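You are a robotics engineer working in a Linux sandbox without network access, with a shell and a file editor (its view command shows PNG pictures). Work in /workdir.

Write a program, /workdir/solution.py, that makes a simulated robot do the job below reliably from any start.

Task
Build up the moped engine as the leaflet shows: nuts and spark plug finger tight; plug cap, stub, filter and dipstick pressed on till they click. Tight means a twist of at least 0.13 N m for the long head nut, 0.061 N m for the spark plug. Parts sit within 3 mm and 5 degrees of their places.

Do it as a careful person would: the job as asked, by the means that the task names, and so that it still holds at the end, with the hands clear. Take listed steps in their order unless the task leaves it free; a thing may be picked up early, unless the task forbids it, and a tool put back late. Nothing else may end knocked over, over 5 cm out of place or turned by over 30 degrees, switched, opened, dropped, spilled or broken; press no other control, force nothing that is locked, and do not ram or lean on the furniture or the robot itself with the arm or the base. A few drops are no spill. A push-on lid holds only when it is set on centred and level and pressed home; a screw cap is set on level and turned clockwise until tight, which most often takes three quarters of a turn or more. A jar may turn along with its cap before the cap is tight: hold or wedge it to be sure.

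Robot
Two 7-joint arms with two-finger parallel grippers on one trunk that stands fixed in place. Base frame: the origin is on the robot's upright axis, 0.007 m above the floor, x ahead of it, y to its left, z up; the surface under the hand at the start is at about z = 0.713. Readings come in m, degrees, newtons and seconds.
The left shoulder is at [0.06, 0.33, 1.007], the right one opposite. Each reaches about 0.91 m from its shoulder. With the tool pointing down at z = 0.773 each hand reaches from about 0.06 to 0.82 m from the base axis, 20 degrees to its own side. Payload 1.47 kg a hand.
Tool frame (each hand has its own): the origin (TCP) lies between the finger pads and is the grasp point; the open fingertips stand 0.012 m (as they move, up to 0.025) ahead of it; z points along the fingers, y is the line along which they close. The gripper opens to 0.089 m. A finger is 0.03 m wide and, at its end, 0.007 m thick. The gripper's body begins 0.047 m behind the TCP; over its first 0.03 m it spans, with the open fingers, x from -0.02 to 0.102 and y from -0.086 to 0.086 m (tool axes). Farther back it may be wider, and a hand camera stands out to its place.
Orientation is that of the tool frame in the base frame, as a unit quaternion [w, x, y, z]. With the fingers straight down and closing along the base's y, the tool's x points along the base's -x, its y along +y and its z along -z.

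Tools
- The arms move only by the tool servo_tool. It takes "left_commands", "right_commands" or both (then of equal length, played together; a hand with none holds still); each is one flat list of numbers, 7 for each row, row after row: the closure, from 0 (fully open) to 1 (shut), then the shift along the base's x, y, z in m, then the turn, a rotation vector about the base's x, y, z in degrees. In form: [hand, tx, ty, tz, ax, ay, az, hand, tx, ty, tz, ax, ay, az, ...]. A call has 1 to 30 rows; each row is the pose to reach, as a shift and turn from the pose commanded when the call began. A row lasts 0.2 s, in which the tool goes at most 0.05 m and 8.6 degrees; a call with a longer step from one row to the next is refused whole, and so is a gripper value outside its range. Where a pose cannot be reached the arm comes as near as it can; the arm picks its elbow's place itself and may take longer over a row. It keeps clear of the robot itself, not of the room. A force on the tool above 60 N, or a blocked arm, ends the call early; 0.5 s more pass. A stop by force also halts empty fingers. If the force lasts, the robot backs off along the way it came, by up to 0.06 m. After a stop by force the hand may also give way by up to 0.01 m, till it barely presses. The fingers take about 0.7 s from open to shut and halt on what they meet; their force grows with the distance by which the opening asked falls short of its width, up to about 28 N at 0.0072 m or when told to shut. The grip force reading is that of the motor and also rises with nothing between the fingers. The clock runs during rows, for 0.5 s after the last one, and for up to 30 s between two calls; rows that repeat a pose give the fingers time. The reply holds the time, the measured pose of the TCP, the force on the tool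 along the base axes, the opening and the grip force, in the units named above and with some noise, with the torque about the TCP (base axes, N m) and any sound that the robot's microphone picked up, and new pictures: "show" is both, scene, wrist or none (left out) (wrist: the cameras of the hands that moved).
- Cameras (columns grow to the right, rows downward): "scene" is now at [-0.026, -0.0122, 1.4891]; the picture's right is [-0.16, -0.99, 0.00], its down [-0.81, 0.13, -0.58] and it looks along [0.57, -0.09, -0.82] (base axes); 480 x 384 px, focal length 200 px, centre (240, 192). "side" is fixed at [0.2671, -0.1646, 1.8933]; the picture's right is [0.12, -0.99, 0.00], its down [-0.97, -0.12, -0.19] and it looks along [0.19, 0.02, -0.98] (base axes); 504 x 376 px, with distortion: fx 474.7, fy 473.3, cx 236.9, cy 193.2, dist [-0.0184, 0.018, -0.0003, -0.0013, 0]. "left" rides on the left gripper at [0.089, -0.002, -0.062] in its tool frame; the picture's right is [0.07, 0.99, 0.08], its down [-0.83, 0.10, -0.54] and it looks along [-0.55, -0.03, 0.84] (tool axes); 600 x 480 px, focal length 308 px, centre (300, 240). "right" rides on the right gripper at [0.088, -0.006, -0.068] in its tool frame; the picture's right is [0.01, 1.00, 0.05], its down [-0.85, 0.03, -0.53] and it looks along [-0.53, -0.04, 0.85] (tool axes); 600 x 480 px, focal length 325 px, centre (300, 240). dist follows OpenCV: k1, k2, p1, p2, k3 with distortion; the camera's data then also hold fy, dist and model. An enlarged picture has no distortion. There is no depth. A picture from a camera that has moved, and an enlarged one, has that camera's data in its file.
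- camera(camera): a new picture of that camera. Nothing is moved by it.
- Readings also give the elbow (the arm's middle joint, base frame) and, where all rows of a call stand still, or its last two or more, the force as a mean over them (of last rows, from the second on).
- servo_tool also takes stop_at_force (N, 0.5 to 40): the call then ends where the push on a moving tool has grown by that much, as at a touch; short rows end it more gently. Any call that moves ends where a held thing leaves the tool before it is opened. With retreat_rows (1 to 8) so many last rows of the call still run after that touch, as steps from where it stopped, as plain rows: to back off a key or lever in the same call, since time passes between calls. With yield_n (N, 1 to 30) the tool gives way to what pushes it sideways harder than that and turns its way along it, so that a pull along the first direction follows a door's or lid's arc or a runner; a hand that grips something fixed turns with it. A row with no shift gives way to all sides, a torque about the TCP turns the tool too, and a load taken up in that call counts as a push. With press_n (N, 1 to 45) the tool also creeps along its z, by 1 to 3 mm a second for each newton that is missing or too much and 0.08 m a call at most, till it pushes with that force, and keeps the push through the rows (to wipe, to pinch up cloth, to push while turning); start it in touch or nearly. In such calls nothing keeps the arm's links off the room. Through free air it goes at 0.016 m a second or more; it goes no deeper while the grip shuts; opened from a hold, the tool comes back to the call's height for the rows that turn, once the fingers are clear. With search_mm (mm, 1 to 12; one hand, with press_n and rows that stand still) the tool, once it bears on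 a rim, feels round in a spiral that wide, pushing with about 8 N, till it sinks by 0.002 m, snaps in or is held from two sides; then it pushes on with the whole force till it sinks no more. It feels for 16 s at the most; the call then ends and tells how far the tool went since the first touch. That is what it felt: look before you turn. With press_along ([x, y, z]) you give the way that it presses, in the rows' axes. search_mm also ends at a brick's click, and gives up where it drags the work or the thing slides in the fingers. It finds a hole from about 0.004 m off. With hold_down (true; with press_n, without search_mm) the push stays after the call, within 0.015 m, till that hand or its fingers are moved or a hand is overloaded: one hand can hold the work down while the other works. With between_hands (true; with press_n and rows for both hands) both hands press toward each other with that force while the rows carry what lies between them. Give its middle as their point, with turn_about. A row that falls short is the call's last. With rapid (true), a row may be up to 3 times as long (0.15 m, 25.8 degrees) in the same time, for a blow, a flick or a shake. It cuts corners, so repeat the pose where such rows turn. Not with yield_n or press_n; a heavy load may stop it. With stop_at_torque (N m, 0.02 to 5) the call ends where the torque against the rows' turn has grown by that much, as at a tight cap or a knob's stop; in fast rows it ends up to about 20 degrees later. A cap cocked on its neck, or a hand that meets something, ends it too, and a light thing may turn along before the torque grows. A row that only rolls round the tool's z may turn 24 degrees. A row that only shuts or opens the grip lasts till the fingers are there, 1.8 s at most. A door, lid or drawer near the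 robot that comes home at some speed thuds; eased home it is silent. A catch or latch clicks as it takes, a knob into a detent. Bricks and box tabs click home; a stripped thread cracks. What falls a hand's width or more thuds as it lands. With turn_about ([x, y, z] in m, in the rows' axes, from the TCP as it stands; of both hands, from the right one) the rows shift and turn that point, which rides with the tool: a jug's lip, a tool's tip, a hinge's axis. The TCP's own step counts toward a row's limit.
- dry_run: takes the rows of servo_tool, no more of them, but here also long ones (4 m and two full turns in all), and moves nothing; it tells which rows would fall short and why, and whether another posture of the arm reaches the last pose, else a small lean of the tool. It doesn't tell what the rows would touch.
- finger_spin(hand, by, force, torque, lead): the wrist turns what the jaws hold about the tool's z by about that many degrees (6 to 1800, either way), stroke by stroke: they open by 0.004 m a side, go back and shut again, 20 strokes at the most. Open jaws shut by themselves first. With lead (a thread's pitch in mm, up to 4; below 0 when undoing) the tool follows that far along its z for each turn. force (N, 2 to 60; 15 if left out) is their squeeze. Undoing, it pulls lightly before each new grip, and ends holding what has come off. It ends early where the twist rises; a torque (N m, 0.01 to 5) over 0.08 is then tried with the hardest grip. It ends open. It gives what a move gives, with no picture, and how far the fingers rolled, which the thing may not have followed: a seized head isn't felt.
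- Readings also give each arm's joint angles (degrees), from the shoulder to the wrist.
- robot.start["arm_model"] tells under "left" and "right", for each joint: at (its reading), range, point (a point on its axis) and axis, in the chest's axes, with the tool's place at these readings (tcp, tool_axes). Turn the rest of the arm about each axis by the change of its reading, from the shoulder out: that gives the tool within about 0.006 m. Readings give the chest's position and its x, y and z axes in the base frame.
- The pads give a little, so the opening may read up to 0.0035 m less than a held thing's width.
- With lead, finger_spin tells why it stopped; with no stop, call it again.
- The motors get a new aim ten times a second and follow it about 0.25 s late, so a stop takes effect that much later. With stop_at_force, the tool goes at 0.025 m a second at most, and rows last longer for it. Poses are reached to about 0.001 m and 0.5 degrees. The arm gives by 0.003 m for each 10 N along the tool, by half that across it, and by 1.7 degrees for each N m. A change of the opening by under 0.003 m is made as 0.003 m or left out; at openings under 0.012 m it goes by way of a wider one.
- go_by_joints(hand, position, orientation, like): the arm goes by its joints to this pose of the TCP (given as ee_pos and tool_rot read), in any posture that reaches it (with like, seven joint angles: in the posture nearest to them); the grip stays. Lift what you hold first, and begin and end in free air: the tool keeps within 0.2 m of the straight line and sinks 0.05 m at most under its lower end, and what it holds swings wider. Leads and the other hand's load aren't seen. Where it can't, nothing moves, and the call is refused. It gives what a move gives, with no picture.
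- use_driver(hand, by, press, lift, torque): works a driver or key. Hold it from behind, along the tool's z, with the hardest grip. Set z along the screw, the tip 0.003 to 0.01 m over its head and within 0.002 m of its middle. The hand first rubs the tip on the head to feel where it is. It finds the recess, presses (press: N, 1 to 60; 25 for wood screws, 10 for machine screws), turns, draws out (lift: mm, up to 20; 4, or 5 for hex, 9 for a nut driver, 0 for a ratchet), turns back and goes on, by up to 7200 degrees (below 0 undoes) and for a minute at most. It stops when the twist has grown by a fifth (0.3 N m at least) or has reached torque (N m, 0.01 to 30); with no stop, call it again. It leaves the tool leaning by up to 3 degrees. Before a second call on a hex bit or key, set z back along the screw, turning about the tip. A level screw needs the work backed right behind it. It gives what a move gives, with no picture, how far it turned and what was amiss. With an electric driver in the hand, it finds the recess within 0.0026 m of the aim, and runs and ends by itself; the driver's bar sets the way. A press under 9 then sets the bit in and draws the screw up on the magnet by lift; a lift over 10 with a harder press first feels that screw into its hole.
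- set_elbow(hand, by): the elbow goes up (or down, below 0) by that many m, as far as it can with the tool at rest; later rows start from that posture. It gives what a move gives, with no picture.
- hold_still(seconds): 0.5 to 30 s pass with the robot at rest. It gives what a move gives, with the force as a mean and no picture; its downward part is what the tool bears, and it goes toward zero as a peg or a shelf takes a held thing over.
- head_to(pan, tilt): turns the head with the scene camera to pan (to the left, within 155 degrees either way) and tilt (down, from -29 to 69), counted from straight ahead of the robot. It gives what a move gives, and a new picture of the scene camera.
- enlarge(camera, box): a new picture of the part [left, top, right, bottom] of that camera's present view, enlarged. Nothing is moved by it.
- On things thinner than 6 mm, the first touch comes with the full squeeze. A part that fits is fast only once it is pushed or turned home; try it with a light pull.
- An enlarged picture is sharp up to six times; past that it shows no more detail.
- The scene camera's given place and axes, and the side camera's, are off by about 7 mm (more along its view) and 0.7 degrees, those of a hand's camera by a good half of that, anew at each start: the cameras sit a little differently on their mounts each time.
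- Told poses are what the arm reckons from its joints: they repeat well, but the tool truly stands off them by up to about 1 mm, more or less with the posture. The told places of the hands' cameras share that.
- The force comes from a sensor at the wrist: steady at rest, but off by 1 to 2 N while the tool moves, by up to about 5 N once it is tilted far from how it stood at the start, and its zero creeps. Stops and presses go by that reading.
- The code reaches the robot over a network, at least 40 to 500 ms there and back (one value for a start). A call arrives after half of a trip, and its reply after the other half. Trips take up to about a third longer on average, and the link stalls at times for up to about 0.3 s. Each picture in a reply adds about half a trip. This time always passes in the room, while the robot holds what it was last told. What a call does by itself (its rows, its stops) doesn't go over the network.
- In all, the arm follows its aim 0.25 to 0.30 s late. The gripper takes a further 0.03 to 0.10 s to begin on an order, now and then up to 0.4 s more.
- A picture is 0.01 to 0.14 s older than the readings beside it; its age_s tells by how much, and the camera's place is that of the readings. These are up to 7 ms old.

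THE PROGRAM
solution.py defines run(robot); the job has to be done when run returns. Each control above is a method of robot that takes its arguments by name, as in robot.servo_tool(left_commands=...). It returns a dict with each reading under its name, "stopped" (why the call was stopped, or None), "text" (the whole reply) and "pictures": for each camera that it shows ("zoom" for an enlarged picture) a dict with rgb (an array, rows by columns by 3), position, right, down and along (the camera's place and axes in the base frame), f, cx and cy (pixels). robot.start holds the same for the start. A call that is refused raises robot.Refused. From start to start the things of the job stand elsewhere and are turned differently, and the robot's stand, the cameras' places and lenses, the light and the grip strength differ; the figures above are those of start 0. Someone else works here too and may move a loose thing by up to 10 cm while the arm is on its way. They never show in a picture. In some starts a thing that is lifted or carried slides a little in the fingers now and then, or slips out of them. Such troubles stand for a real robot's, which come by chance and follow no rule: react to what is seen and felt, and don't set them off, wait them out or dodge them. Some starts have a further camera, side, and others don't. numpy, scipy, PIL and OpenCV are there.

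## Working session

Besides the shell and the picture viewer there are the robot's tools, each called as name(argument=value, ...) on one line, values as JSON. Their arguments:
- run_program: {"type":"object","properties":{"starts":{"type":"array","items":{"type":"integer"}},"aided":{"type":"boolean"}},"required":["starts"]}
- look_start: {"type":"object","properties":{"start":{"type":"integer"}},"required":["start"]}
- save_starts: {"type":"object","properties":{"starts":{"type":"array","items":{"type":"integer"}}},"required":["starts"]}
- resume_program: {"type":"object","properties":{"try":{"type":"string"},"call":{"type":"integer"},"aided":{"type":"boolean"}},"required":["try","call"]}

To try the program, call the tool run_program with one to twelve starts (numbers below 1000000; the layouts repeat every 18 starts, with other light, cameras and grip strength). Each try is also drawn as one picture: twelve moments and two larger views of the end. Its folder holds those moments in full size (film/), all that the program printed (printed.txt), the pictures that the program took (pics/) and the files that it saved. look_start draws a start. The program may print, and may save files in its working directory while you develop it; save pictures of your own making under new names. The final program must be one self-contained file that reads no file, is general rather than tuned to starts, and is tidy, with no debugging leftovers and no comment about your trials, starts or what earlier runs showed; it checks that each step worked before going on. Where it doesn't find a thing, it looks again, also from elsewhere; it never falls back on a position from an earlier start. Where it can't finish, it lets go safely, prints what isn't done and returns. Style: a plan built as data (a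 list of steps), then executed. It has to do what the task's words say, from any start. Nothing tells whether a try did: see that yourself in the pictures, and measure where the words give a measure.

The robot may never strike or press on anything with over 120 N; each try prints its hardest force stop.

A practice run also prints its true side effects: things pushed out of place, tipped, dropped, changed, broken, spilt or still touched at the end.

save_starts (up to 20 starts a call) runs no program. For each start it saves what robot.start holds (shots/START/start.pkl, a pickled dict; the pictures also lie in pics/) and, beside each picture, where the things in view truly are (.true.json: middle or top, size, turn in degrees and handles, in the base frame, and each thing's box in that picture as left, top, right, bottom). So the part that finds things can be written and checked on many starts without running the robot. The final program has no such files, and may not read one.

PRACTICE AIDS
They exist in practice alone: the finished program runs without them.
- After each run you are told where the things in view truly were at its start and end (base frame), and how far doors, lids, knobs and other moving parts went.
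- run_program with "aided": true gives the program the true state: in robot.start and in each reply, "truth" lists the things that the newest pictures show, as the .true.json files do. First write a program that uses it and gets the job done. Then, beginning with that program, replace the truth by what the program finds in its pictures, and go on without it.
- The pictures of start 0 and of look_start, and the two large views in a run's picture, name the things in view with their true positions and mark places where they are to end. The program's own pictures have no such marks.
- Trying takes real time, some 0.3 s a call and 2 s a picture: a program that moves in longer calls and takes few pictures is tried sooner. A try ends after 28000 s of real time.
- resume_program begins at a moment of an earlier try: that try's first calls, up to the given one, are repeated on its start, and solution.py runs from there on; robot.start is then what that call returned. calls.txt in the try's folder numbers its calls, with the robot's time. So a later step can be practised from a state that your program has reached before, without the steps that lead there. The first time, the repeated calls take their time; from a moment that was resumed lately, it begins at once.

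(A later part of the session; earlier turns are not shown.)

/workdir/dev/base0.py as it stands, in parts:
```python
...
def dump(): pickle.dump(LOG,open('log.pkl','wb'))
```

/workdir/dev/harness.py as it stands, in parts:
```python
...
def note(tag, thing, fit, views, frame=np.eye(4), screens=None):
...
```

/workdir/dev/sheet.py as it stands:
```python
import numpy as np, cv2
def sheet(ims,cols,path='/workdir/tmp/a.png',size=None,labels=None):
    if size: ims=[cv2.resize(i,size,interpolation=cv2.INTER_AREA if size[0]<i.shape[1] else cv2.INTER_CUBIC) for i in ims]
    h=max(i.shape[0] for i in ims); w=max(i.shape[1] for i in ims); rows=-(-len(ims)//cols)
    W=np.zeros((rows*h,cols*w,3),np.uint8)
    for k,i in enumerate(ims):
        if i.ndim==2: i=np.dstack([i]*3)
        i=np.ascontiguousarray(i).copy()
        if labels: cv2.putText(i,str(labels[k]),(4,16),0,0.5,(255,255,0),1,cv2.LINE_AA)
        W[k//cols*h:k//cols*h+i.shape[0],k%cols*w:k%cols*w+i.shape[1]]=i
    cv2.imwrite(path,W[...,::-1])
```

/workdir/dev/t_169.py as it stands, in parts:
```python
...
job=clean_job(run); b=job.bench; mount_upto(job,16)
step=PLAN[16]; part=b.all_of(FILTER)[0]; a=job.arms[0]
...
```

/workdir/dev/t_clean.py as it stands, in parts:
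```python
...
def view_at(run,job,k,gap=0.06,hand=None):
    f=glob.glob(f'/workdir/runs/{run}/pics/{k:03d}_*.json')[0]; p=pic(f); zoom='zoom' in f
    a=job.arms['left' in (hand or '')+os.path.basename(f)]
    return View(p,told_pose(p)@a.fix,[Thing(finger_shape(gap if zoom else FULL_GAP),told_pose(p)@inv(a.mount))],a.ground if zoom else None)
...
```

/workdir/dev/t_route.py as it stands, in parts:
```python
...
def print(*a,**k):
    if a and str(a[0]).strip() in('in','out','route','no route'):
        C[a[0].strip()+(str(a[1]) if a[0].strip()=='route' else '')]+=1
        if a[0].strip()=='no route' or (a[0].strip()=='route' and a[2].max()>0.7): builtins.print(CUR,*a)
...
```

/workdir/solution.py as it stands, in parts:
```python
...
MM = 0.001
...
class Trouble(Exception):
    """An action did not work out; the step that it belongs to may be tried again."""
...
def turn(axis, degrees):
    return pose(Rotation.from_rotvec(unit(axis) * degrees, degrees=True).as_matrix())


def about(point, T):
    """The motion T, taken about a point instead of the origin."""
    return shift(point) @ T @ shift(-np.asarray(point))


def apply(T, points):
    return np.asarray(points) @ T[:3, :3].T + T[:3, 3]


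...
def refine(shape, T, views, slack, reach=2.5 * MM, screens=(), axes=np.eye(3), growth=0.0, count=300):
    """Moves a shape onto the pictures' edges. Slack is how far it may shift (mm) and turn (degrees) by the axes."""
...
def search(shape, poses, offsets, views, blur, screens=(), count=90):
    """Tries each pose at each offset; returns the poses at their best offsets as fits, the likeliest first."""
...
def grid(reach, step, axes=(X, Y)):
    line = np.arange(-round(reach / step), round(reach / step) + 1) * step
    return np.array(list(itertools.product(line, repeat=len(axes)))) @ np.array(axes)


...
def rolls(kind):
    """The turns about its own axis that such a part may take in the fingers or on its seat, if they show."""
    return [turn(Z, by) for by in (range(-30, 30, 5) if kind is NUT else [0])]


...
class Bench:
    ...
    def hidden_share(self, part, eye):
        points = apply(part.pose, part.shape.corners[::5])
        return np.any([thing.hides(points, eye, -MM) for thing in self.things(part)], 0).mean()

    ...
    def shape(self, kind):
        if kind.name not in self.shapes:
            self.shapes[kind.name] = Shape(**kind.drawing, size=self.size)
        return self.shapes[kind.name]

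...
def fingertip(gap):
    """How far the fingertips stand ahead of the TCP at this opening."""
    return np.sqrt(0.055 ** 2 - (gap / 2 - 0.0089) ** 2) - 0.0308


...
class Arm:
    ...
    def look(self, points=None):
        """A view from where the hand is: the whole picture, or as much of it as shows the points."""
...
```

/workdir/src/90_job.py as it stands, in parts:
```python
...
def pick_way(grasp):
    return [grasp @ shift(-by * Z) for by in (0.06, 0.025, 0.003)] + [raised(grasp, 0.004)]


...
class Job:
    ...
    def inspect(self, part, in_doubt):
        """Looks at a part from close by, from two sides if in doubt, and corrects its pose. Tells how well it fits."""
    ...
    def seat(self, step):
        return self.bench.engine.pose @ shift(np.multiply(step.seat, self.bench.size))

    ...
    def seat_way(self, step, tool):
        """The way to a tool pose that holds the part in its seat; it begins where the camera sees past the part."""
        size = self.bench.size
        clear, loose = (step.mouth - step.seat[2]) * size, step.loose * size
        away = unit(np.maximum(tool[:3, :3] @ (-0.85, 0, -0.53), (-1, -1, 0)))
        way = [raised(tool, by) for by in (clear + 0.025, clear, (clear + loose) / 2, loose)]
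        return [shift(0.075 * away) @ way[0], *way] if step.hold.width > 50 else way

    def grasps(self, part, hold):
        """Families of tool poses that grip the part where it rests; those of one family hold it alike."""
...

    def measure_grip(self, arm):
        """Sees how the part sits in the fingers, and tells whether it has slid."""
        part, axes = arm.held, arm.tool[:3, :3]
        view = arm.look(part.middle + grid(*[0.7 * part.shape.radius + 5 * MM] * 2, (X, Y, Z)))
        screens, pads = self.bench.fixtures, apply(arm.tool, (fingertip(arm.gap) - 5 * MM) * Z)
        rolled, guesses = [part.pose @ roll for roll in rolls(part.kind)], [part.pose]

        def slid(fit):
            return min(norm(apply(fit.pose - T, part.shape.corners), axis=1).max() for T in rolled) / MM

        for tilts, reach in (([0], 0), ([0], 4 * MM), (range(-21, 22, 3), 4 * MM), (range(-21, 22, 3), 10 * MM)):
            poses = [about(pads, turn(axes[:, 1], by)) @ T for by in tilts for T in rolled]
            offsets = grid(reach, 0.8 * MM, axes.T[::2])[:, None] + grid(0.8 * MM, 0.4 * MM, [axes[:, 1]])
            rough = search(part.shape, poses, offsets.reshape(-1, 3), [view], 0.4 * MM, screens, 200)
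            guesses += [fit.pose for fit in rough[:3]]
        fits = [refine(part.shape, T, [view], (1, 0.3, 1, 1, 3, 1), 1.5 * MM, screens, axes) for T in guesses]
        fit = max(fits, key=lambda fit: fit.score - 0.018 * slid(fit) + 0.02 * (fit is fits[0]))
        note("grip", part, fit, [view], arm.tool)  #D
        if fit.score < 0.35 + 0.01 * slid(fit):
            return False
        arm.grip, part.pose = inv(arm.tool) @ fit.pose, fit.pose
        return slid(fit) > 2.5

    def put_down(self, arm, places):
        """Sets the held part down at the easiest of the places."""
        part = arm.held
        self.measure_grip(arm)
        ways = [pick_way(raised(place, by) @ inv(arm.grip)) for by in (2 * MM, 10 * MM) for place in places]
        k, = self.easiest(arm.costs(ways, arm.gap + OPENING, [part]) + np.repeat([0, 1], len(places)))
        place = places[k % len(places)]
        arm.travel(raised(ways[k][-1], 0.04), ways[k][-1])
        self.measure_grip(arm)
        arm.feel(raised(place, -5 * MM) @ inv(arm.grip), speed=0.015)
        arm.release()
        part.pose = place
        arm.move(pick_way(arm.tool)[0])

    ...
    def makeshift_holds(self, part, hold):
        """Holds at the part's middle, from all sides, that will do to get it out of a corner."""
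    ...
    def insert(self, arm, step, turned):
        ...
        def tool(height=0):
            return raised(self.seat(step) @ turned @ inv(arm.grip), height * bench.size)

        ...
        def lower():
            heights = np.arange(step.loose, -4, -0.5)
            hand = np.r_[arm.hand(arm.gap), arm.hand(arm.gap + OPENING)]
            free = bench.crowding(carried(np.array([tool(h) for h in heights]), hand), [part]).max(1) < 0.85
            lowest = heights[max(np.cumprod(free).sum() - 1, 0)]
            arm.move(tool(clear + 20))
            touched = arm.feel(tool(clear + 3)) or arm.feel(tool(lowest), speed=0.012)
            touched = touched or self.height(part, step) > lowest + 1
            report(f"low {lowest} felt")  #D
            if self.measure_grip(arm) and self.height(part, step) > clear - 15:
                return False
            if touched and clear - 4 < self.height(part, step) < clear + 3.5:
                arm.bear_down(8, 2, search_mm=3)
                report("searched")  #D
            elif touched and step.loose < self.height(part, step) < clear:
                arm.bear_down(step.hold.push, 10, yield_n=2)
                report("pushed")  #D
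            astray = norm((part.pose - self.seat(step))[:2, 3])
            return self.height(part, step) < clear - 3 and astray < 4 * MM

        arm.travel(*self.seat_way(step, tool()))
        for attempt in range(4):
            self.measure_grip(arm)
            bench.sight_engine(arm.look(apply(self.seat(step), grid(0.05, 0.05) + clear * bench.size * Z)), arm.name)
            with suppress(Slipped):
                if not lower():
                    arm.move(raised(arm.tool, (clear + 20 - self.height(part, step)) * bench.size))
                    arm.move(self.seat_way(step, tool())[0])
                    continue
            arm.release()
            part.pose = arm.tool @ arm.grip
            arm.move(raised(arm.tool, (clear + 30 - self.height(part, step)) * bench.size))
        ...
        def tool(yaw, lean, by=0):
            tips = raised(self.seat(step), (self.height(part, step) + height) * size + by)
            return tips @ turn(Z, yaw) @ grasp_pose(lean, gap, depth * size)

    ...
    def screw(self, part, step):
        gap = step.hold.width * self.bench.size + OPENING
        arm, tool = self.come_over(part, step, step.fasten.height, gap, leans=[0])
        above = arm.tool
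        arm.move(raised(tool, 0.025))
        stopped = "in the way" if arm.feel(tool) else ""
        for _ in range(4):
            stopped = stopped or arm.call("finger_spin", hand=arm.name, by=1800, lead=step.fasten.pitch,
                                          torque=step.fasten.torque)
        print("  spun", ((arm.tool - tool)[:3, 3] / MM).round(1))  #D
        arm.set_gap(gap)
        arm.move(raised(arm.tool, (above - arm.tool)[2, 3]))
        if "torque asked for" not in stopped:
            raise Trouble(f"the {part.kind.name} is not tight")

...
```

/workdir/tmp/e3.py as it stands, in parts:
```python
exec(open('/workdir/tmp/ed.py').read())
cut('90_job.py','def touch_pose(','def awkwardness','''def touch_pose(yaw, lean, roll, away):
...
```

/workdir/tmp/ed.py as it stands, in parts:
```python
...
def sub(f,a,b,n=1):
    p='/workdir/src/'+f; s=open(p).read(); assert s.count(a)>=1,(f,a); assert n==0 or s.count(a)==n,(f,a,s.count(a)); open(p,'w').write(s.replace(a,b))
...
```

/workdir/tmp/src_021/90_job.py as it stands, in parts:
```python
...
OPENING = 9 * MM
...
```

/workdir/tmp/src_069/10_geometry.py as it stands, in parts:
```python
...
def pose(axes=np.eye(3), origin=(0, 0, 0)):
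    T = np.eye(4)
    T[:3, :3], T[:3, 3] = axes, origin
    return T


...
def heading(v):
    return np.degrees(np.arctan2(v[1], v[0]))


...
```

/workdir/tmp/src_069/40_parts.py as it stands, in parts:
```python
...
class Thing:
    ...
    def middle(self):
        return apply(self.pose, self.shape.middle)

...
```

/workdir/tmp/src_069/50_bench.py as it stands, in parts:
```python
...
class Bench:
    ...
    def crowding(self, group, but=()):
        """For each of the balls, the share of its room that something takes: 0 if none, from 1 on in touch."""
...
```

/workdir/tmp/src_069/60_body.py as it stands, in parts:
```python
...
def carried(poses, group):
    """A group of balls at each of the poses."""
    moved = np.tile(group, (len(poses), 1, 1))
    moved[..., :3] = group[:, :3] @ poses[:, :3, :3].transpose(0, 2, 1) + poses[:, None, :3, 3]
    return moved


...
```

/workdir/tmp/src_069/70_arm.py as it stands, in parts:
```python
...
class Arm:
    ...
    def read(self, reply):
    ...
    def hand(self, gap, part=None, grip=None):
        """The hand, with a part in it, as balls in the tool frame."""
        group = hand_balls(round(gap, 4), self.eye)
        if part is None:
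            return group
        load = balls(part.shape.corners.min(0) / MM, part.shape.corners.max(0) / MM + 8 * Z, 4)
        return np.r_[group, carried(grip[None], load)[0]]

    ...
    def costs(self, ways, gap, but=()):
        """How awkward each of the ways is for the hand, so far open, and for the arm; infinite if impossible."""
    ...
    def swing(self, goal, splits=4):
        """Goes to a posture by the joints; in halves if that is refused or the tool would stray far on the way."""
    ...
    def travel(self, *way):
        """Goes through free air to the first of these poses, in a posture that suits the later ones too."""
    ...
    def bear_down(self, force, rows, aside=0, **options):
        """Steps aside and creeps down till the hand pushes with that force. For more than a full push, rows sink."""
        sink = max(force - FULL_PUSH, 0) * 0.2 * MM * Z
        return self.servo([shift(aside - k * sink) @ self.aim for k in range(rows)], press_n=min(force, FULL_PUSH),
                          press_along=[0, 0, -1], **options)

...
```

View /workdir/tmp/a.png

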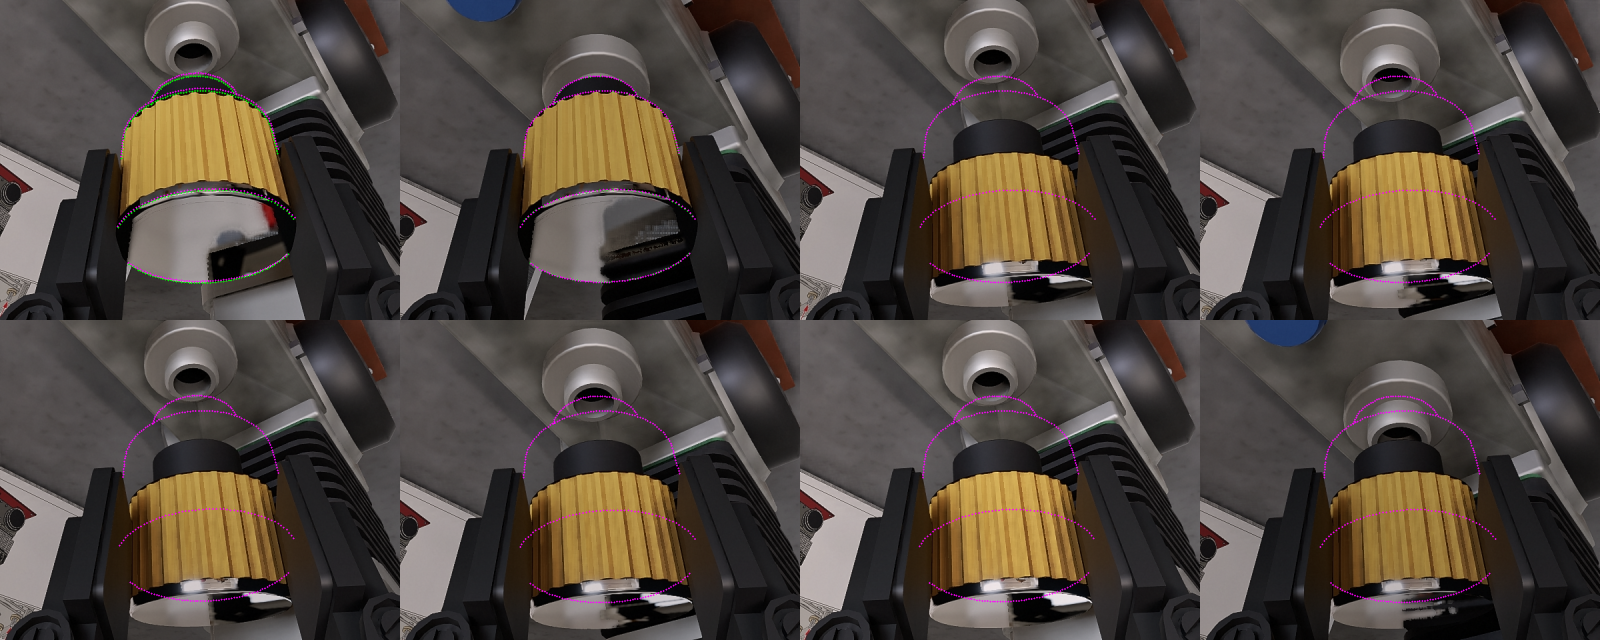

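```bash
cd /workdir && python - <<'E'
import glob,re,collections,numpy as np
felt=collections.defaultdict(list); grip=collections.defaultdict(list); srch=[]
for f in sorted(glob.glob('runs/0[3-6]*/log.txt')):
    k=None; last=None
    for l in open(f):
        m=re.match(r'STEP \d+ (.*) call',l)
        if m: k=m[1]
        m=re.match(r'  low (\S+) felt \[(.*)\]',l)
        if m: last=[float(x) for x in m[2].split()]; felt[k].append(last[2])
        m=re.match(r'  searched \[(.*)\]',l)
        if m: srch.append((k,f[5:17],last,[float(x) for x in m[1].split()]))
        m=re.match(r'  n\d+_\d+_grip ([\d.-]+)',l)
        if m: grip[k].append(float(m[1]))
for k in felt: print(k,len(felt[k]),'felt',np.percentile(felt[k],[5,50,90,97,100]).round(1),'grip',np.percentile(grip[k],[0,1,3,10,50]).round(2))
for s in sorted(srch,key=lambda s:(str(s[0]),s[2][2])): print(s)
E
```

```text
base gasket 80 felt [38.5 46.6 49.3 54.1 59.5] grip [0.64 0.65 0.67 0.71 0.8 ]
cylinder barrel 75 felt [ -0.8   0.3   3.3  89.4 106. ] grip [0.28 0.44 0.6  0.71 0.82]
copper head gasket 68 felt [0.7 3.5 4.5 4.8 5.4] grip [0.75 0.78 0.81 0.82 0.88]
cylinder head 62 felt [-1.3  0.  32.6 39.2 40.9] grip [0.28 0.32 0.42 0.56 0.67]
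washer 197 felt [ 1.   9.3 15.4 15.9 17.6] grip [0.29 0.52 0.58 0.64 0.73]
head nut 186 felt [-0.3  6.  11.9 12.5 14.2] grip [0.   0.02 0.16 0.62 0.78]
spark plug 56 felt [ 3.7  4.9 11.  11.5 13. ] grip [0.02 0.29 0.45 0.49 0.61]
plug cap 49 felt [-0.4  0.5  3.   7.7  8.3] grip [0.03 0.17 0.47 0.69 0.87]
intake stub 48 felt [0.8 2.  5.  5.2 5.6] grip [0.18 0.37 0.41 0.46 0.65]
dipstick 41 felt [3.2 4.9 7.8 8.6 9.5] grip [0.23 0.32 0.48 0.56 0.71]
air filter 32 felt [1.2 1.8 2.5 6.5 7.3] grip [0.47 0.47 0.49 0.56 0.68]
('air filter', '035_start89/', [0.4, 0.3, 6.4], [1.0, 0.4, 1.6])
('air filter', '057_start205', [0.1, -0.6, 7.3], [-0.3, -1.3, -0.1])
('cylinder barrel', '038_start103', [-0.4, 0.1, 105.0], [-0.4, -0.1, 23.0])
('cylinder barrel', '049_start18/', [0.7, 0.2, 106.0], [1.4, 2.8, 29.1])
('cylinder head', '035_start81/', [0.1, -0.2, 37.2], [-0.2, -0.5, -1.4])
('cylinder head', '049_start27/', [0.2, -0.3, 37.6], [0.8, -2.2, -1.6])
('cylinder head', '035_start89/', [0.3, 0.2, 38.7], [0.0, -1.7, 0.3])
('cylinder head', '049_start18/', [0.6, 0.6, 38.9], [0.7, -2.3, 0.2])
('head nut', '050_start23/', [0.7, -0.9, 2.8], [0.6, -1.0, 1.6])
('head nut', '064_start22/', [0.4, -0.6, 4.6], [-0.0, -1.3, -0.9])
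('head nut', '050_start25/', [-0.4, -0.0, 4.7], [-0.3, 0.4, -0.8])
('head nut', '065_start27/', [0.4, 0.2, 5.1], [0.6, -1.7, -1.5])
('head nut', '066_start45/', [0.0, 0.4, 5.1], [0.9, -2.8, -1.7])
('head nut', '064_start20/', [0.1, -0.6, 5.2], [-0.6, 0.0, -0.8])
('head nut', '064_start25/', [-0.1, 0.1, 5.3], [-0.7, 0.3, -0.1])
('head nut', '057_start202', [-0.0, -0.3, 5.4], [-1.7, 0.2, -0.8])
('head nut', '057_start200', [0.2, 0.1, 5.5], [-0.5, -0.3, -1.3])
('head nut', '064_start19/', [-0.5, 0.3, 5.5], [1.6, -3.1, -0.7])
('head nut', '066_start39/', [0.1, 0.2, 5.6], [-0.2, 0.3, -0.6])
('head nut', '066_start44/', [-0.3, -0.6, 5.8], [-0.4, -0.9, 0.5])
('head nut', '065_start28/', [0.2, -0.0, 5.9], [-2.3, -0.5, -0.5])
('head nut', '066_start37/', [0.5, -0.8, 5.9], [0.3, -0.2, -0.5])
('head nut', '057_start209', [0.2, -0.6, 6.0], [-0.7, 0.8, -1.2])
('head nut', '064_start20/', [0.4, -0.1, 6.0], [3.6, 1.8, -0.6])
('head nut', '065_start28/', [0.7, -0.7, 6.0], [-1.7, -0.4, -0.6])
('head nut', '050_start25/', [0.2, -0.0, 6.2], [-1.1, 1.1, -0.3])
('head nut', '057_start211', [-0.1, -0.2, 6.2], [-0.4, -1.1, -1.4])
('head nut', '064_start21/', [0.4, -0.1, 6.2], [1.1, -1.2, -0.6])
('head nut', '064_start22/', [0.5, 0.1, 6.3], [1.1, -2.9, 0.3])
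('head nut', '057_start200', [-0.1, -0.4, 6.4], [-1.1, -0.8, 0.1])
('head nut', '057_start205', [-0.3, 0.2, 6.4], [0.1, -0.5, 0.1])
('head nut', '065_start20/', [-0.0, -0.1, 6.4], [2.9, 2.0, -0.4])
('head nut', '065_start21/', [0.9, -0.4, 6.5], [-1.8, -0.7, 0.2])
('head nut', '066_start46/', [0.2, -0.2, 6.5], [1.1, 3.1, -0.1])
('head nut', '050_start23/', [0.8, 0.7, 6.6], [0.5, -2.3, -0.5])
('head nut', '066_start46/', [0.6, -0.1, 6.6], [0.2, 0.9, 0.7])
('head nut', '065_start28/', [0.7, 0.0, 6.7], [0.0, 3.1, 0.1])
('head nut', '064_start23/', [0.1, 0.3, 7.1], [1.1, -2.0, 0.2])
('head nut', '038_start101', [-0.0, -0.4, 9.7], [-0.9, -1.0, 3.3])
('head nut', '054_start121', [0.6, 0.8, 9.8], [0.3, 0.8, 4.2])
('head nut', '038_start96/', [0.3, 0.6, 10.5], [-0.2, -2.0, 2.6])
('head nut', '038_start92/', [-0.4, -0.0, 11.1], [-0.7, -0.2, 3.8])
('head nut', '035_start73/', [0.1, -0.1, 11.2], [-0.5, -0.6, 5.1])
('head nut', '035_start82/', [0.7, 0.5, 11.2], [0.2, -2.2, 5.1])
('head nut', '054_start121', [0.0, 0.2, 11.2], [0.5, -0.9, 3.9])
('head nut', '035_start72/', [-0.3, 0.2, 11.4], [0.4, -2.5, 4.7])
('head nut', '038_start103', [-0.1, 0.4, 11.4], [-1.1, 0.0, 3.9])
('head nut', '038_start92/', [0.1, -0.1, 11.4], [-0.8, -1.5, 3.2])
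('head nut', '054_start126', [0.1, 0.5, 11.4], [-0.1, 1.2, 5.6])
('head nut', '035_start72/', [0.3, -0.2, 11.5], [0.1, 0.5, 5.7])
('head nut', '038_start101', [0.3, 0.4, 11.5], [-0.2, -0.2, 2.0])
('head nut', '054_start130', [0.0, -0.4, 11.5], [1.8, -2.8, 5.4])
('head nut', '054_start127', [-0.1, 0.1, 11.6], [-1.5, -2.3, 5.7])
('head nut', '035_start82/', [-0.2, -0.1, 11.7], [-0.8, -0.7, 4.0])
('head nut', '054_start128', [-0.1, -0.5, 11.7], [-2.0, 0.7, 5.2])
('head nut', '035_start73/', [0.2, 0.1, 11.8], [-0.7, 2.4, 5.6])
('head nut', '038_start96/', [-0.5, -0.1, 11.8], [-1.2, -0.6, 3.9])
('head nut', '038_start103', [0.4, -0.3, 11.9], [-0.1, -0.9, 5.2])
('head nut', '035_start76/', [0.3, 0.1, 12.0], [-2.3, 0.7, 4.8])
('head nut', '038_start106', [0.1, -0.1, 12.0], [-3.3, -0.7, 6.6])
('head nut', '038_start105', [0.6, -0.3, 12.1], [-0.8, 2.8, 5.3])
('head nut', '038_start106', [-0.4, -0.3, 12.1], [-0.5, -1.1, 7.4])
('head nut', '054_start121', [0.1, 0.2, 12.1], [-0.1, 1.3, 5.9])
('head nut', '038_start101', [-0.2, 0.0, 12.2], [-0.4, -0.9, 7.9])
('head nut', '035_start76/', [0.4, 0.3, 12.3], [-1.7, 0.7, 5.2])
('head nut', '038_start103', [0.8, -0.1, 12.3], [0.8, 1.6, 3.5])
('head nut', '054_start125', [0.4, 0.0, 12.3], [1.7, 1.0, 6.0])
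('head nut', '038_start101', [-0.0, 0.6, 12.4], [-0.2, 1.7, 6.1])
('head nut', '035_start81/', [0.4, -0.1, 12.5], [-1.6, 2.5, 5.4])
('head nut', '035_start81/', [-0.2, 0.2, 12.5], [-1.1, 0.2, 6.0])
('head nut', '035_start72/', [0.3, -0.2, 12.6], [-0.8, -2.6, 6.2])
('head nut', '035_start81/', [0.5, 0.6, 12.9], [-0.5, -1.2, 5.7])
('head nut', '035_start82/', [-0.1, -0.3, 13.1], [-1.3, 0.9, 6.8])
('head nut', '054_start128', [0.4, 1.0, 13.1], [-0.2, -2.1, 6.0])
('head nut', '054_start130', [0.5, -0.4, 13.9], [0.3, 2.6, 7.4])
('head nut', '054_start122', [-0.0, -0.1, 14.2], [0.5, -2.1, 7.0])
('plug cap', '035_start82/', [-0.7, -0.4, 6.4], [-0.4, 0.2, -0.5])
('plug cap', '035_start77/', [0.2, 0.4, 7.1], [0.1, -1.1, -1.3])
('plug cap', '035_start81/', [0.2, 0.0, 7.3], [0.1, -0.1, -0.4])
('plug cap', '035_start81/', [0.2, 0.3, 8.0], [-0.2, -0.3, 0.9])
('plug cap', '057_start205', [0.2, 0.0, 8.3], [-0.3, 0.8, -0.2])
('spark plug', '050_start19/', [-0.2, 0.1, 10.0], [1.7, -0.1, 3.0])
('spark plug', '038_start106', [0.1, -0.5, 10.3], [0.6, -0.0, 3.4])
('spark plug', '054_start121', [0.2, -0.3, 10.6], [1.2, 0.2, 4.0])
('spark plug', '035_start75/', [0.3, 0.3, 10.8], [-0.8, 0.0, 3.3])
('spark plug', '038_start98/', [0.2, -0.2, 10.8], [2.0, -0.7, 3.7])
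('spark plug', '050_start26/', [0.5, -0.4, 11.0], [0.2, 1.4, 3.7])
('spark plug', '038_start97/', [0.4, 0.1, 11.1], [-0.3, -2.1, 2.8])
('spark plug', '035_start82/', [0.6, 0.6, 11.3], [-3.0, -2.6, 3.6])
('spark plug', '064_start20/', [0.5, -0.1, 11.3], [1.0, 0.8, 4.5])
('spark plug', '064_start20/', [-0.0, -0.6, 11.5], [-1.0, -1.0, 10.5])
('spark plug', '035_start77/', [-0.1, 0.2, 13.0], [-0.2, 2.2, 11.4])
('washer', '054_start121', [0.8, 0.9, 12.3], [2.0, 0.7, 9.9])
('washer', '065_start20/', [0.5, 0.3, 13.9], [-0.5, 1.6, -0.4])
('washer', '035_start77/', [0.2, 0.1, 14.2], [0.7, 2.6, 7.2])
('washer', '038_start98/', [0.0, 0.5, 14.4], [0.4, 0.6, 7.1])
('washer', '035_start76/', [-0.3, 0.4, 14.6], [-1.1, 0.3, 8.2])
('washer', '038_start96/', [0.2, 0.0, 14.7], [-0.8, 0.2, 9.9])
('washer', '038_start98/', [0.2, 0.4, 14.7], [-0.6, 0.6, 7.8])
('washer', '035_start89/', [-0.6, -0.1, 14.8], [-1.7, 0.4, 0.4])
('washer', '066_start38/', [-0.0, 0.1, 14.8], [-0.1, -0.2, 6.1])
('washer', '057_start202', [-0.0, -0.4, 14.9], [-0.3, 0.2, -0.6])
('washer', '057_start211', [-0.1, -0.1, 14.9], [-0.9, -1.1, 3.1])
('washer', '035_start75/', [-0.2, -0.2, 15.0], [-1.6, -0.0, 7.6])
('washer', '035_start82/', [-0.1, 0.5, 15.0], [-1.1, -0.1, -0.2])
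('washer', '038_start96/', [-0.5, -0.2, 15.0], [-0.9, -0.1, 0.4])
('washer', '038_start96/', [-0.1, 0.0, 15.0], [-0.3, 0.6, 8.8])
('washer', '066_start38/', [0.0, -0.2, 15.0], [-1.1, -0.0, 11.1])
('washer', '035_start73/', [-0.1, 0.5, 15.1], [-1.2, -0.6, -0.3])
('washer', '035_start75/', [-0.2, -0.3, 15.1], [-1.0, -0.5, 15.3])
('washer', '038_start103', [-0.1, 0.4, 15.1], [-1.0, 0.6, 1.4])
('washer', '066_start37/', [-0.0, -0.2, 15.1], [-1.1, -1.0, 0.3])
('washer', '035_start81/', [-0.0, 0.3, 15.2], [-1.9, 1.3, 9.5])
('washer', '035_start81/', [-0.0, 0.3, 15.2], [-0.3, 1.3, 10.7])
('washer', '054_start121', [0.2, 0.3, 15.2], [0.1, 1.6, 7.4])
('washer', '064_start21/', [-0.3, -0.6, 15.2], [-1.6, -0.4, 0.6])
('washer', '035_start76/', [-0.1, 0.1, 15.3], [-0.1, 0.6, 8.4])
('washer', '038_start103', [-0.4, 0.1, 15.3], [-0.7, 1.5, 8.8])
('washer', '064_start19/', [0.6, 0.2, 15.3], [0.7, 0.3, 8.2])
('washer', '064_start25/', [-0.5, 0.9, 15.3], [-1.9, 0.8, 6.9])
('washer', '035_start75/', [0.0, 0.0, 15.4], [-0.7, 1.8, 7.4])
('washer', '054_start122', [0.6, -0.5, 15.4], [-1.1, -0.5, 0.5])
('washer', '057_start209', [-0.2, -0.1, 15.4], [-0.6, 0.5, 0.5])
('washer', '065_start26/', [0.4, 0.2, 15.4], [-1.5, 0.4, -0.1])
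('washer', '066_start44/', [-0.3, -0.4, 15.5], [-0.7, -0.4, 10.2])
('washer', '035_start75/', [0.0, -0.4, 15.6], [-0.8, -2.0, 15.4])
('washer', '066_start39/', [-0.3, -0.4, 15.6], [-1.9, -0.6, 11.2])
('washer', '035_start76/', [-0.2, 0.1, 15.7], [-0.7, 0.8, -0.4])
('washer', '038_start96/', [-0.3, 0.6, 15.7], [-1.4, 0.6, 0.8])
('washer', '050_start26/', [0.1, -0.1, 15.7], [-0.6, 0.0, 4.6])
('washer', '057_start211', [-0.2, -0.0, 15.7], [-1.2, -1.1, 12.7])
('washer', '035_start75/', [0.4, -0.2, 15.8], [-0.7, -0.1, 15.8])
('washer', '066_start39/', [-0.4, -0.1, 15.8], [-1.2, 1.0, 8.1])
('washer', '035_start75/', [0.5, -0.1, 15.9], [-0.4, 0.2, 15.0])
('washer', '054_start127', [-0.3, 0.2, 15.9], [-1.0, -0.4, -0.3])
('washer', '050_start25/', [0.1, 0.2, 16.1], [-1.6, 0.4, 7.0])
('washer', '057_start209', [-0.3, -0.0, 16.1], [-1.2, 1.1, 7.3])
('washer', '065_start21/', [-0.1, 0.1, 16.5], [-0.6, 0.5, 9.0])
('washer', '065_start21/', [-0.4, -0.2, 16.9], [-2.2, 0.3, 8.2])
('washer', '066_start39/', [0.1, -0.4, 17.0], [-1.3, 0.3, 10.1])
('washer', '050_start23/', [1.0, -0.5, 17.6], [-0.7, -1.6, 12.4])
```

```bash
cd /workdir && python - <<'E'
import glob,re,os
exec(open('/workdir/dev/sheet.py').read())
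it=[]
for f in sorted(glob.glob('runs/0[3-6]*/log.txt')):
    k=None; L=open(f).read().split('\n')
    for i,l in enumerate(L):
        m=re.match(r'STEP (\d+) (.*) call',l)
        if m: k=int(m[1])
        m=re.match(r'  (n\d+_\d+_grip) ([\d.-]+)',l)
        if m and float(m[2])<0.40: it.append((os.path.dirname(f),k,m[1],float(m[2]),'low' in L[i-1]))
print(len(it),sum(os.path.exists(f'{d}/{n}.pkl') for d,k,n,s,_ in it))
import pickle; pickle.dump(it,open('tmp/lowgrip.pkl','wb'))
it=[x for x in it if os.path.exists(f'{x[0]}/{x[2]}.jpg')][:42]
sheet([cv2.imread(f'{d}/{n}.jpg')[...,::-1] for d,k,n,s,_ in it],7,size=(220,176),labels=[f"{d[5:8]}/{d[14:]} {n[1:5]} {s}{'L' if lo else ''}" for d,k,n,s,lo in it])
E
grep -n "def note" -A22 dev/harness.py | cut -c1-170
```

```text
55 26
28:def note(tag, thing, fit, views, frame=np.eye(4), screens=None):
29-    DEV['k'] += 1; name = f"n{DEV['n']:04d}_{DEV['k']:03d}_{tag}"
30-    if fit is not None:
31-        d = (apply(fit.pose, thing.shape.middle) - thing.middle) @ frame[:3, :3] / MM
32-        print(f"  {name} {fit.score:.2f}", d.round(1), (turn_between(thing.pose, fit.pose) @ frame[:3, :3]).round(1) if tag == 'grip' else round(angle(fit.pose[:3, 2],
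33-    v = views[-1]; im = np.ascontiguousarray(v.rgb).copy()
34-    for T, col in ((thing.pose, (255, 0, 255)),) + (((fit.pose, (0, 255, 0)),) if fit is not None else ()):
35-        for u, w in outline(thing.shape, T, v, 2500 if thing.kind is None else 400, DEV['job'].bench.things(thing) if screens is None else screens)[1]: im[int(w), int(
36-    cv2.imwrite(name + '.jpg', im[..., ::-1], [1, 92])
37-    pickle.dump(dict(tag=tag, kind=thing.kind and thing.kind.name, pose=thing.pose, fit=fit and tuple(fit), frame=frame, size=DEV['job'].bench.size,
38-                     things=[(t.kind and t.kind.name, t.pose) for t in DEV['job'].bench.things(thing)], engine=DEV['job'].bench.engine.pose, truth=DEV.get('truth'), mo
39-                     views=[dict(rgb=x.rgb, f=x.f, cx=x.centre[0], cy=x.centre[1], camera=x.camera, tool=x.screens[0].pose, gap=2 * abs(x.screens[0].shape.corners[:8, 
40-def save_state(job, tag):
41-    b = job.bench
42-    def th(t, drawing): return (t.shape.radius / Shape(**drawing).radius, t.pose)
43-    st = dict(grounds=[a.ground for a in job.arms], parked=[a.parked for a in job.arms], sightings=b.sightings, size=b.size, table=b.table.pose, engine=b.engine.pose, 
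44-              mounted=[b.parts.index(p) for p in job.bench.mounted], arms=[(a.mount, a.fix, a.closure, a.eye, a.lens['f'], vars(a.chain)) for a in job.arms], n=DEV['n'
45-    pickle.dump(st, open(f'state_{tag}.pkl', 'wb'))
46-def load_state(robot, st):
47-    K = {k.name: k for k in globals().values() if isinstance(k, Kind)}
48-    job = Job.__new__(Job); job.robot = robot; b = job.bench = Bench(); b.size = st['size']; b.surveyed = st.get('surveyed', st['engine'])
49-    b.table, b.walls = Thing(Shape(**TABLE, size=MM), st['table']), Thing(Shape(**WALLS, size=MM), st['table'])
50-    b.engine, b.leaflet = Thing(Shape(**ENGINE, size=b.size), st['engine']), Thing(Shape(**LEAFLET, size=st['leaflet'][0]), st['leaflet'][1])
```

View /workdir/tmp/a.png

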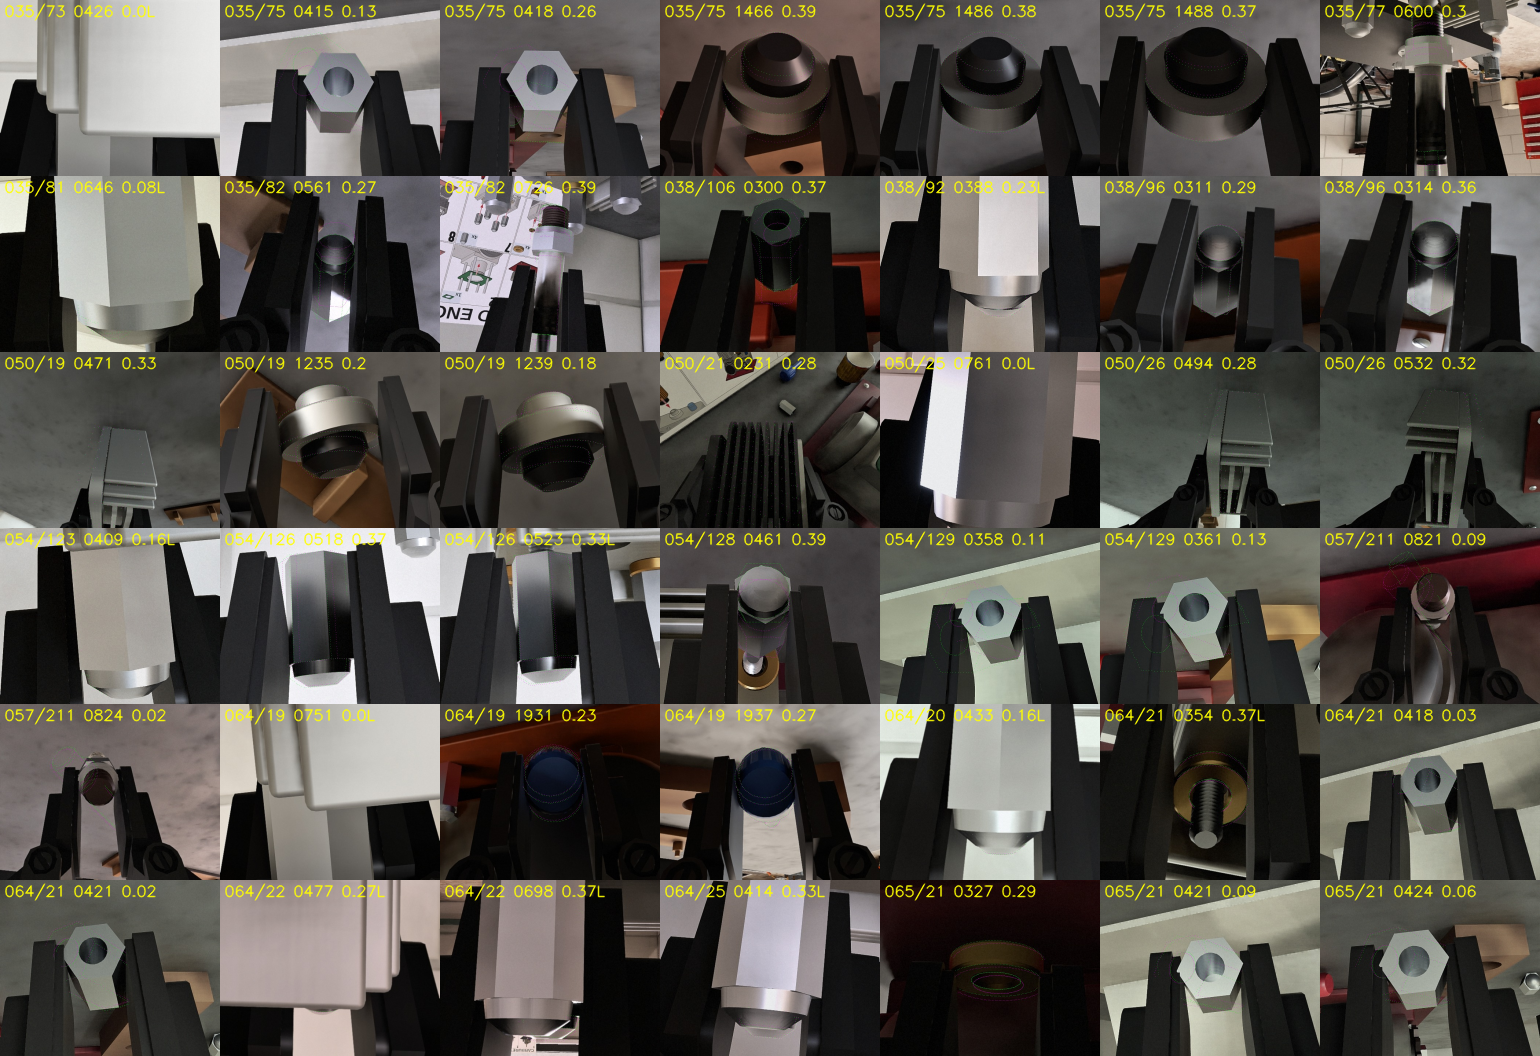

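```bash
cd /workdir && cmp solution.py tmp/clean_069.py; diff -rq src tmp/src_069; python - <<'E'
exec(open('/workdir/tmp/ed.py').read())
s=open('/workdir/src/90_job.py').read()
a=s.index('    def measure_grip(self, arm):'); b=s.index('    def put_down(self, arm, places):')
s=s[:a]+'''    def measure_grip(self, arm, must_see=False):
        """Sees how the part sits in the fingers, and tells how far it has slid (mm)."""
        part, axes = arm.held, arm.tool[:3, :3]
        view = arm.look(part.middle + grid(*[0.7 * part.shape.radius + 5 * MM] * 2, (X, Y, Z)))
        screens, pads = self.bench.fixtures, apply(arm.tool, (fingertip(arm.gap) - 5 * MM) * Z)
        rolled = [part.pose @ roll for roll in rolls(part.kind)]

        def slid(fit):
            return min(12, *(norm(apply(fit.pose - T, part.shape.corners), axis=1).max() / MM for T in rolled))

        def refined(T):
            return refine(part.shape, T, [view], (1, 0.3, 1, 1, 3, 1), 1.5 * MM, screens, axes)

        def fits_within(tilt, reach):
            poses = [about(pads, turn(axes[:, 1], by)) @ T for by in range(-tilt, tilt + 1, 3) for T in rolled]
            offsets = grid(reach * MM, 0.8 * MM, axes.T[::2])[:, None] + grid(0.8 * MM, 0.4 * MM, [axes[:, 1]])
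            rough = search(part.shape, poses, offsets.reshape(-1, 3), [view], 0.4 * MM, screens, 200)
            return [refined(fit.pose) for fit in rough[:3]]

        unmoved = refined(part.pose)
        fits = [unmoved, *fits_within(0, 0), *fits_within(0, 4), *fits_within(21, 4), *fits_within(21, 10)]
        if unmoved.score < 0.3:
            fits += fits_within(60, 12)
        fit = max(fits, key=lambda fit: fit.score - 0.018 * slid(fit) + 0.02 * (fit is unmoved))
        note("grip", part, fit, [view], arm.tool)  #D
        print("   unmoved", round(unmoved.score, 2), round(slid(fit), 1))  #D
        if fit.score > 0.35 + 0.01 * slid(fit):
            arm.grip, part.pose = inv(arm.tool) @ fit.pose, fit.pose
            return slid(fit)
        if must_see and unmoved.score < 0.15 and self.bench.hidden_share(part, view.eye) < 0.3:
            raise Trouble(f"the {part.kind.name} is askew in the fingers")
        return 0

'''+s[b:]
open('/workdir/src/90_job.py','w').write(s)
E
OMP_NUM_THREADS=1 timeout 550 python dev/t_169.py 2>&1 | grep -v engine | tail -32
```

```text
  n0049_001_locate 0.84 [-0.9 -0.1 -0. ] 
0.8436277610808506
  n0049_002_hover 0.86 [ 0.  -0.5 -0.4] 
lean 9.961524569687441 [ 0.5855 -0.5272  0.7524]
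  n0049_003_grip 0.77 [-1.2 -0.1  0.4] [ 0.  -0.4  0.1]
   unmoved 0.77 1.4
719 slid 1.4269298109080797 toollean 10.3 tilt 0.8 off [ 2.4  0.6 34.7]
720 seat [ 0.5785 -0.1133  0.8316]
  n0049_005_grip 0.74 [-0.1 -0.   0. ] [-0.1  0.   0.2]
   unmoved 0.74 0.2
724 slid 0.17591614402897582 toollean 9.6 tilt 0.1 off [0.2 0.  6.4]
  n0049_006_grip 0.51 [-11.   -0.6  -8.4] [-0.5  7.3  0.1]
   unmoved -0.02 12
729 slid 12 toollean 9.8 tilt 7.1 off [ 3.4  5.1 44.8]
730 seat [ 0.5784 -0.1135  0.8325]
  n0049_008_grip 0.79 [-4.9  0.5  6.3] [ 0.7  4.6 -0.2]
   unmoved 0.49 10.7
733 slid 10.666110995445669 toollean 9.8 tilt 11.7 off [ 4.7 10.  27.4]
  n0049_009_grip 0.76 [-0.5  0.1  0.5] [ 0.6  0.  -0.3]
   unmoved 0.76 0.9
736 slid 0.8795854877194971 toollean 9.1 tilt 12.5 off [ 6.   9.2 39.3]
737 seat [ 0.5784 -0.1135  0.8321]
  n0049_011_grip 0.76 [ 0.   0.1 -0.2] [-0.2 -0.5  0.1]
   unmoved 0.76 0.5
740 slid 0.45255472990144463 toollean 9.8 tilt 11.2 off [ 5.6 10.5 27.4]
  n0049_012_grip 0.78 [-0.2 -0.   0.2] [ 0.4 -0.1 -0. ]
   unmoved 0.78 0.5
743 slid 0.45477872295257077 toollean 9.5 tilt 11.4 off [ 5.6  9.3 38. ]
744 seat [ 0.5785 -0.1136  0.8324]
  n0049_014_grip 0.68 [ 0.   0.  -0.1] [-0.1 -0.   0.1]
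   unmoved 0.68 0.1
748 slid 0.113850534276712 toollean 9.6 tilt 11.4 off [6.5 9.  8.9]
```

View /workdir/tmp/a.png

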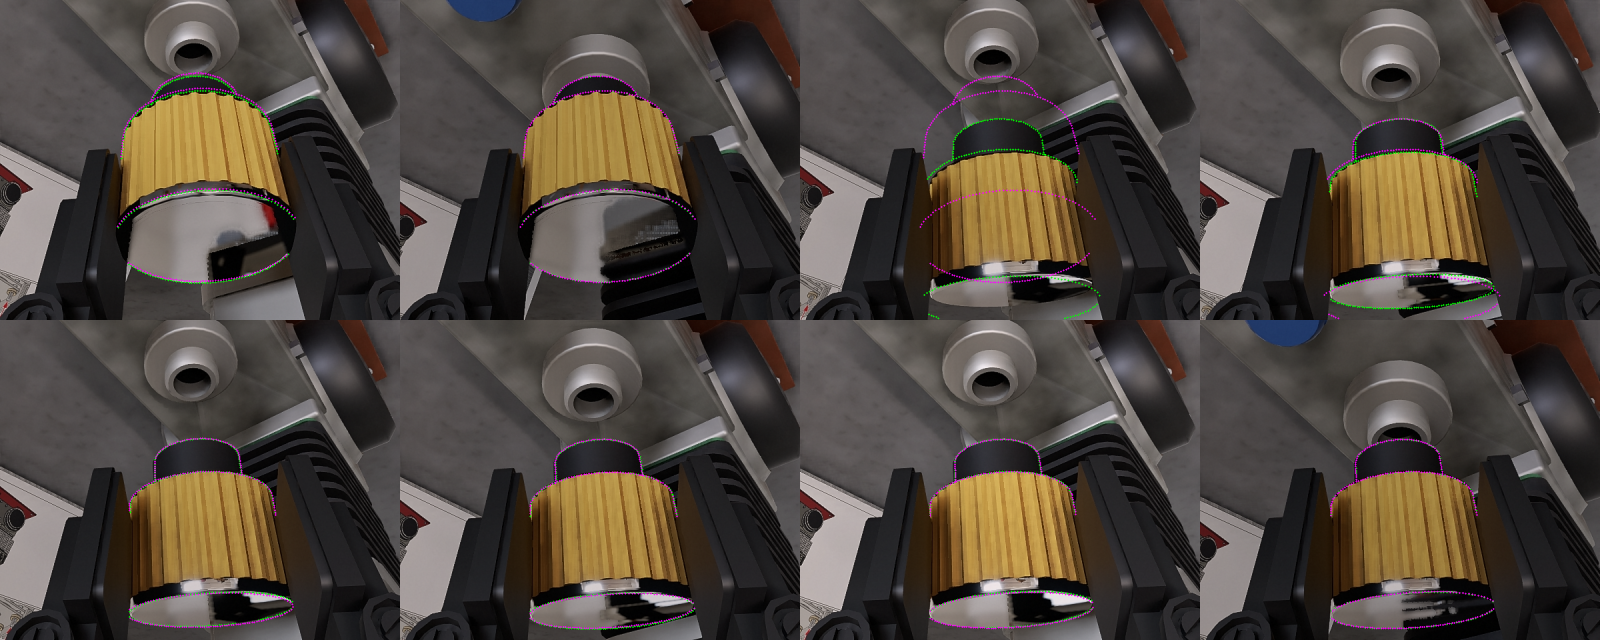

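```bash
cd /workdir && python - <<'E'
exec(open('/workdir/tmp/ed.py').read())
sub('90_job.py','''        unmoved = refined(part.pose)
''','''        unmoved, in_sight = refined(part.pose), self.bench.hidden_share(part, view.eye) < 0.3
''',1)
sub('90_job.py','''        if unmoved.score < 0.3:
            fits += fits_within(60, 12)
''','''        if in_sight and unmoved.score < 0.3:
            fits += fits_within(45, 19)
''',1)
sub('90_job.py','if must_see and unmoved.score < 0.15 and self.bench.hidden_share(part, view.eye) < 0.3:','if must_see and in_sight and unmoved.score < 0.15:',1)
sub('90_job.py','if self.measure_grip(arm) and self.height','if self.measure_grip(arm) > 2.5 and self.height',1)
sub('90_job.py','''                arm.bear_down(8, 2, search_mm=3)
''','''                arm.bear_down(8, 2, search_mm=3)
                self.measure_grip(arm)
''',1)
sub('90_job.py','''        for attempt in range(4):
            self.measure_grip(arm)
''','''        for _ in range(4):
            if self.measure_grip(arm, must_see=True) > 8:
                arm.travel(*self.seat_way(step, tool()))
                self.measure_grip(arm, must_see=True)
''',1)
E
grep -n "measure_grip" src/*.py | cut -c1-130
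cat >> dev/t_169.py <<'E'
a.held=None; job.setbacks=4
for x in job.arms: x.swing([3,-53,0,126.5,0,106.5,3])
part.pose=job.seat(step)
Q=[view_at(run,job,k) for k in (770,767)]; job.view_of=lambda p:Q[0]; job.view_from=lambda *p:Q[0]
print('inspect',job.inspect(part,True),part.middle.round(3),part.tilt,heading(part.pose[:,2]))
w=step.hold.width*b.size
for hold in (step.hold,*job.makeshift_holds(part,step.hold)):
    G=np.array(list(job.grasps(part,hold))).reshape(-1,4,4); w=hold.width*b.size
    for x in job.arms:
        c=x.costs([pick_way(g) for g in G],w+OPENING,[part])
        cr=np.max([b.crowding(carried(np.array([pick_way(g)[i] for g in G]),x.hand(w+OPENING)),[part]).max(1) for i in range(4)],0)
        print(hold.skew,len(G),x.name,np.isfinite(c).sum(),np.sort(cr)[:3].round(2))
E
OMP_NUM_THREADS=1 timeout 550 python dev/t_169.py 2>&1 | grep -E -v "engine|unmoved|seat|_grip" | tail -32
```

```text
src/90_job.py:318:    def measure_grip(self, arm, must_see=False):
src/90_job.py:354:        self.measure_grip(arm)
src/90_job.py:359:        self.measure_grip(arm)
src/90_job.py:457:            if self.measure_grip(arm) > 2.5 and self.height(part, step) > clear - 15:
src/90_job.py:461:                self.measure_grip(arm)
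src/90_job.py:471:            if self.measure_grip(arm, must_see=True) > 8:
src/90_job.py:473:                self.measure_grip(arm, must_see=True)
0.0010260585720031012 [ 0.5759 -0.0249  0.7292] [ 0.5778 -0.1131  0.8316] [ 0.5864 -0.5266  0.7528]
  n0049_001_locate 0.84 [-0.9 -0.1 -0. ] 
0.8436277610808506
  n0049_002_hover 0.86 [ 0.  -0.5 -0.4] 
lean 9.961524569687441 [ 0.5855 -0.5272  0.7524]
719 slid 1.4269298109080797 toollean 10.3 tilt 0.8 off [ 2.4  0.6 34.7]
724 slid 0.17591614402897582 toollean 9.6 tilt 0.1 off [0.2 0.  6.4]
729 slid 12 toollean 9.8 tilt 12.6 off [ 5.5  8.8 39.2]
733 slid 0.8625848854822996 toollean 9.8 tilt 11.7 off [ 4.8 10.3 27.2]
736 slid 0.5723889008942693 toollean 9.1 tilt 12.4 off [ 6.1  9.4 39.2]
740 slid 0.6260093638919604 toollean 9.8 tilt 11.2 off [ 5.6 10.5 27.4]
743 slid 0.5348435132051801 toollean 9.5 tilt 11.4 off [ 5.7  9.3 38. ]
748 slid 0.18172799303310852 toollean 9.6 tilt 11.5 off [6.5 9.  8.9]
  n0049_015_locate 0.17 [8.1 8.1 0. ] 
  n0049_016_again 0.32 [13.7 14.8 -3.8] 
  lies 3.9 98.5
inspect 0.32352430188173475 [ 0.592 -0.099  0.852] 3.8752168391631443 -132.34658901087855
0 168 right 15 [0. 0. 0.]
0 168 left 3 [0. 0. 0.]
0 216 right 20 [0. 0. 0.]
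0 216 left 2 [0. 0. 0.]
90 216 right 20 [0. 0. 0.]
90 216 left 2 [0. 0. 0.]
30 216 right 20 [0. 0. 0.]
30 216 left 2 [0. 0. 0.]
-30 216 right 20 [0. 0. 0.]
-30 216 left 2 [0. 0. 0.]
60 216 right 20 [0. 0. 0.]
60 216 left 2 [0. 0. 0.]
-60 216 right 20 [0. 0. 0.]
-60 216 left 2 [0. 0. 0.]
```

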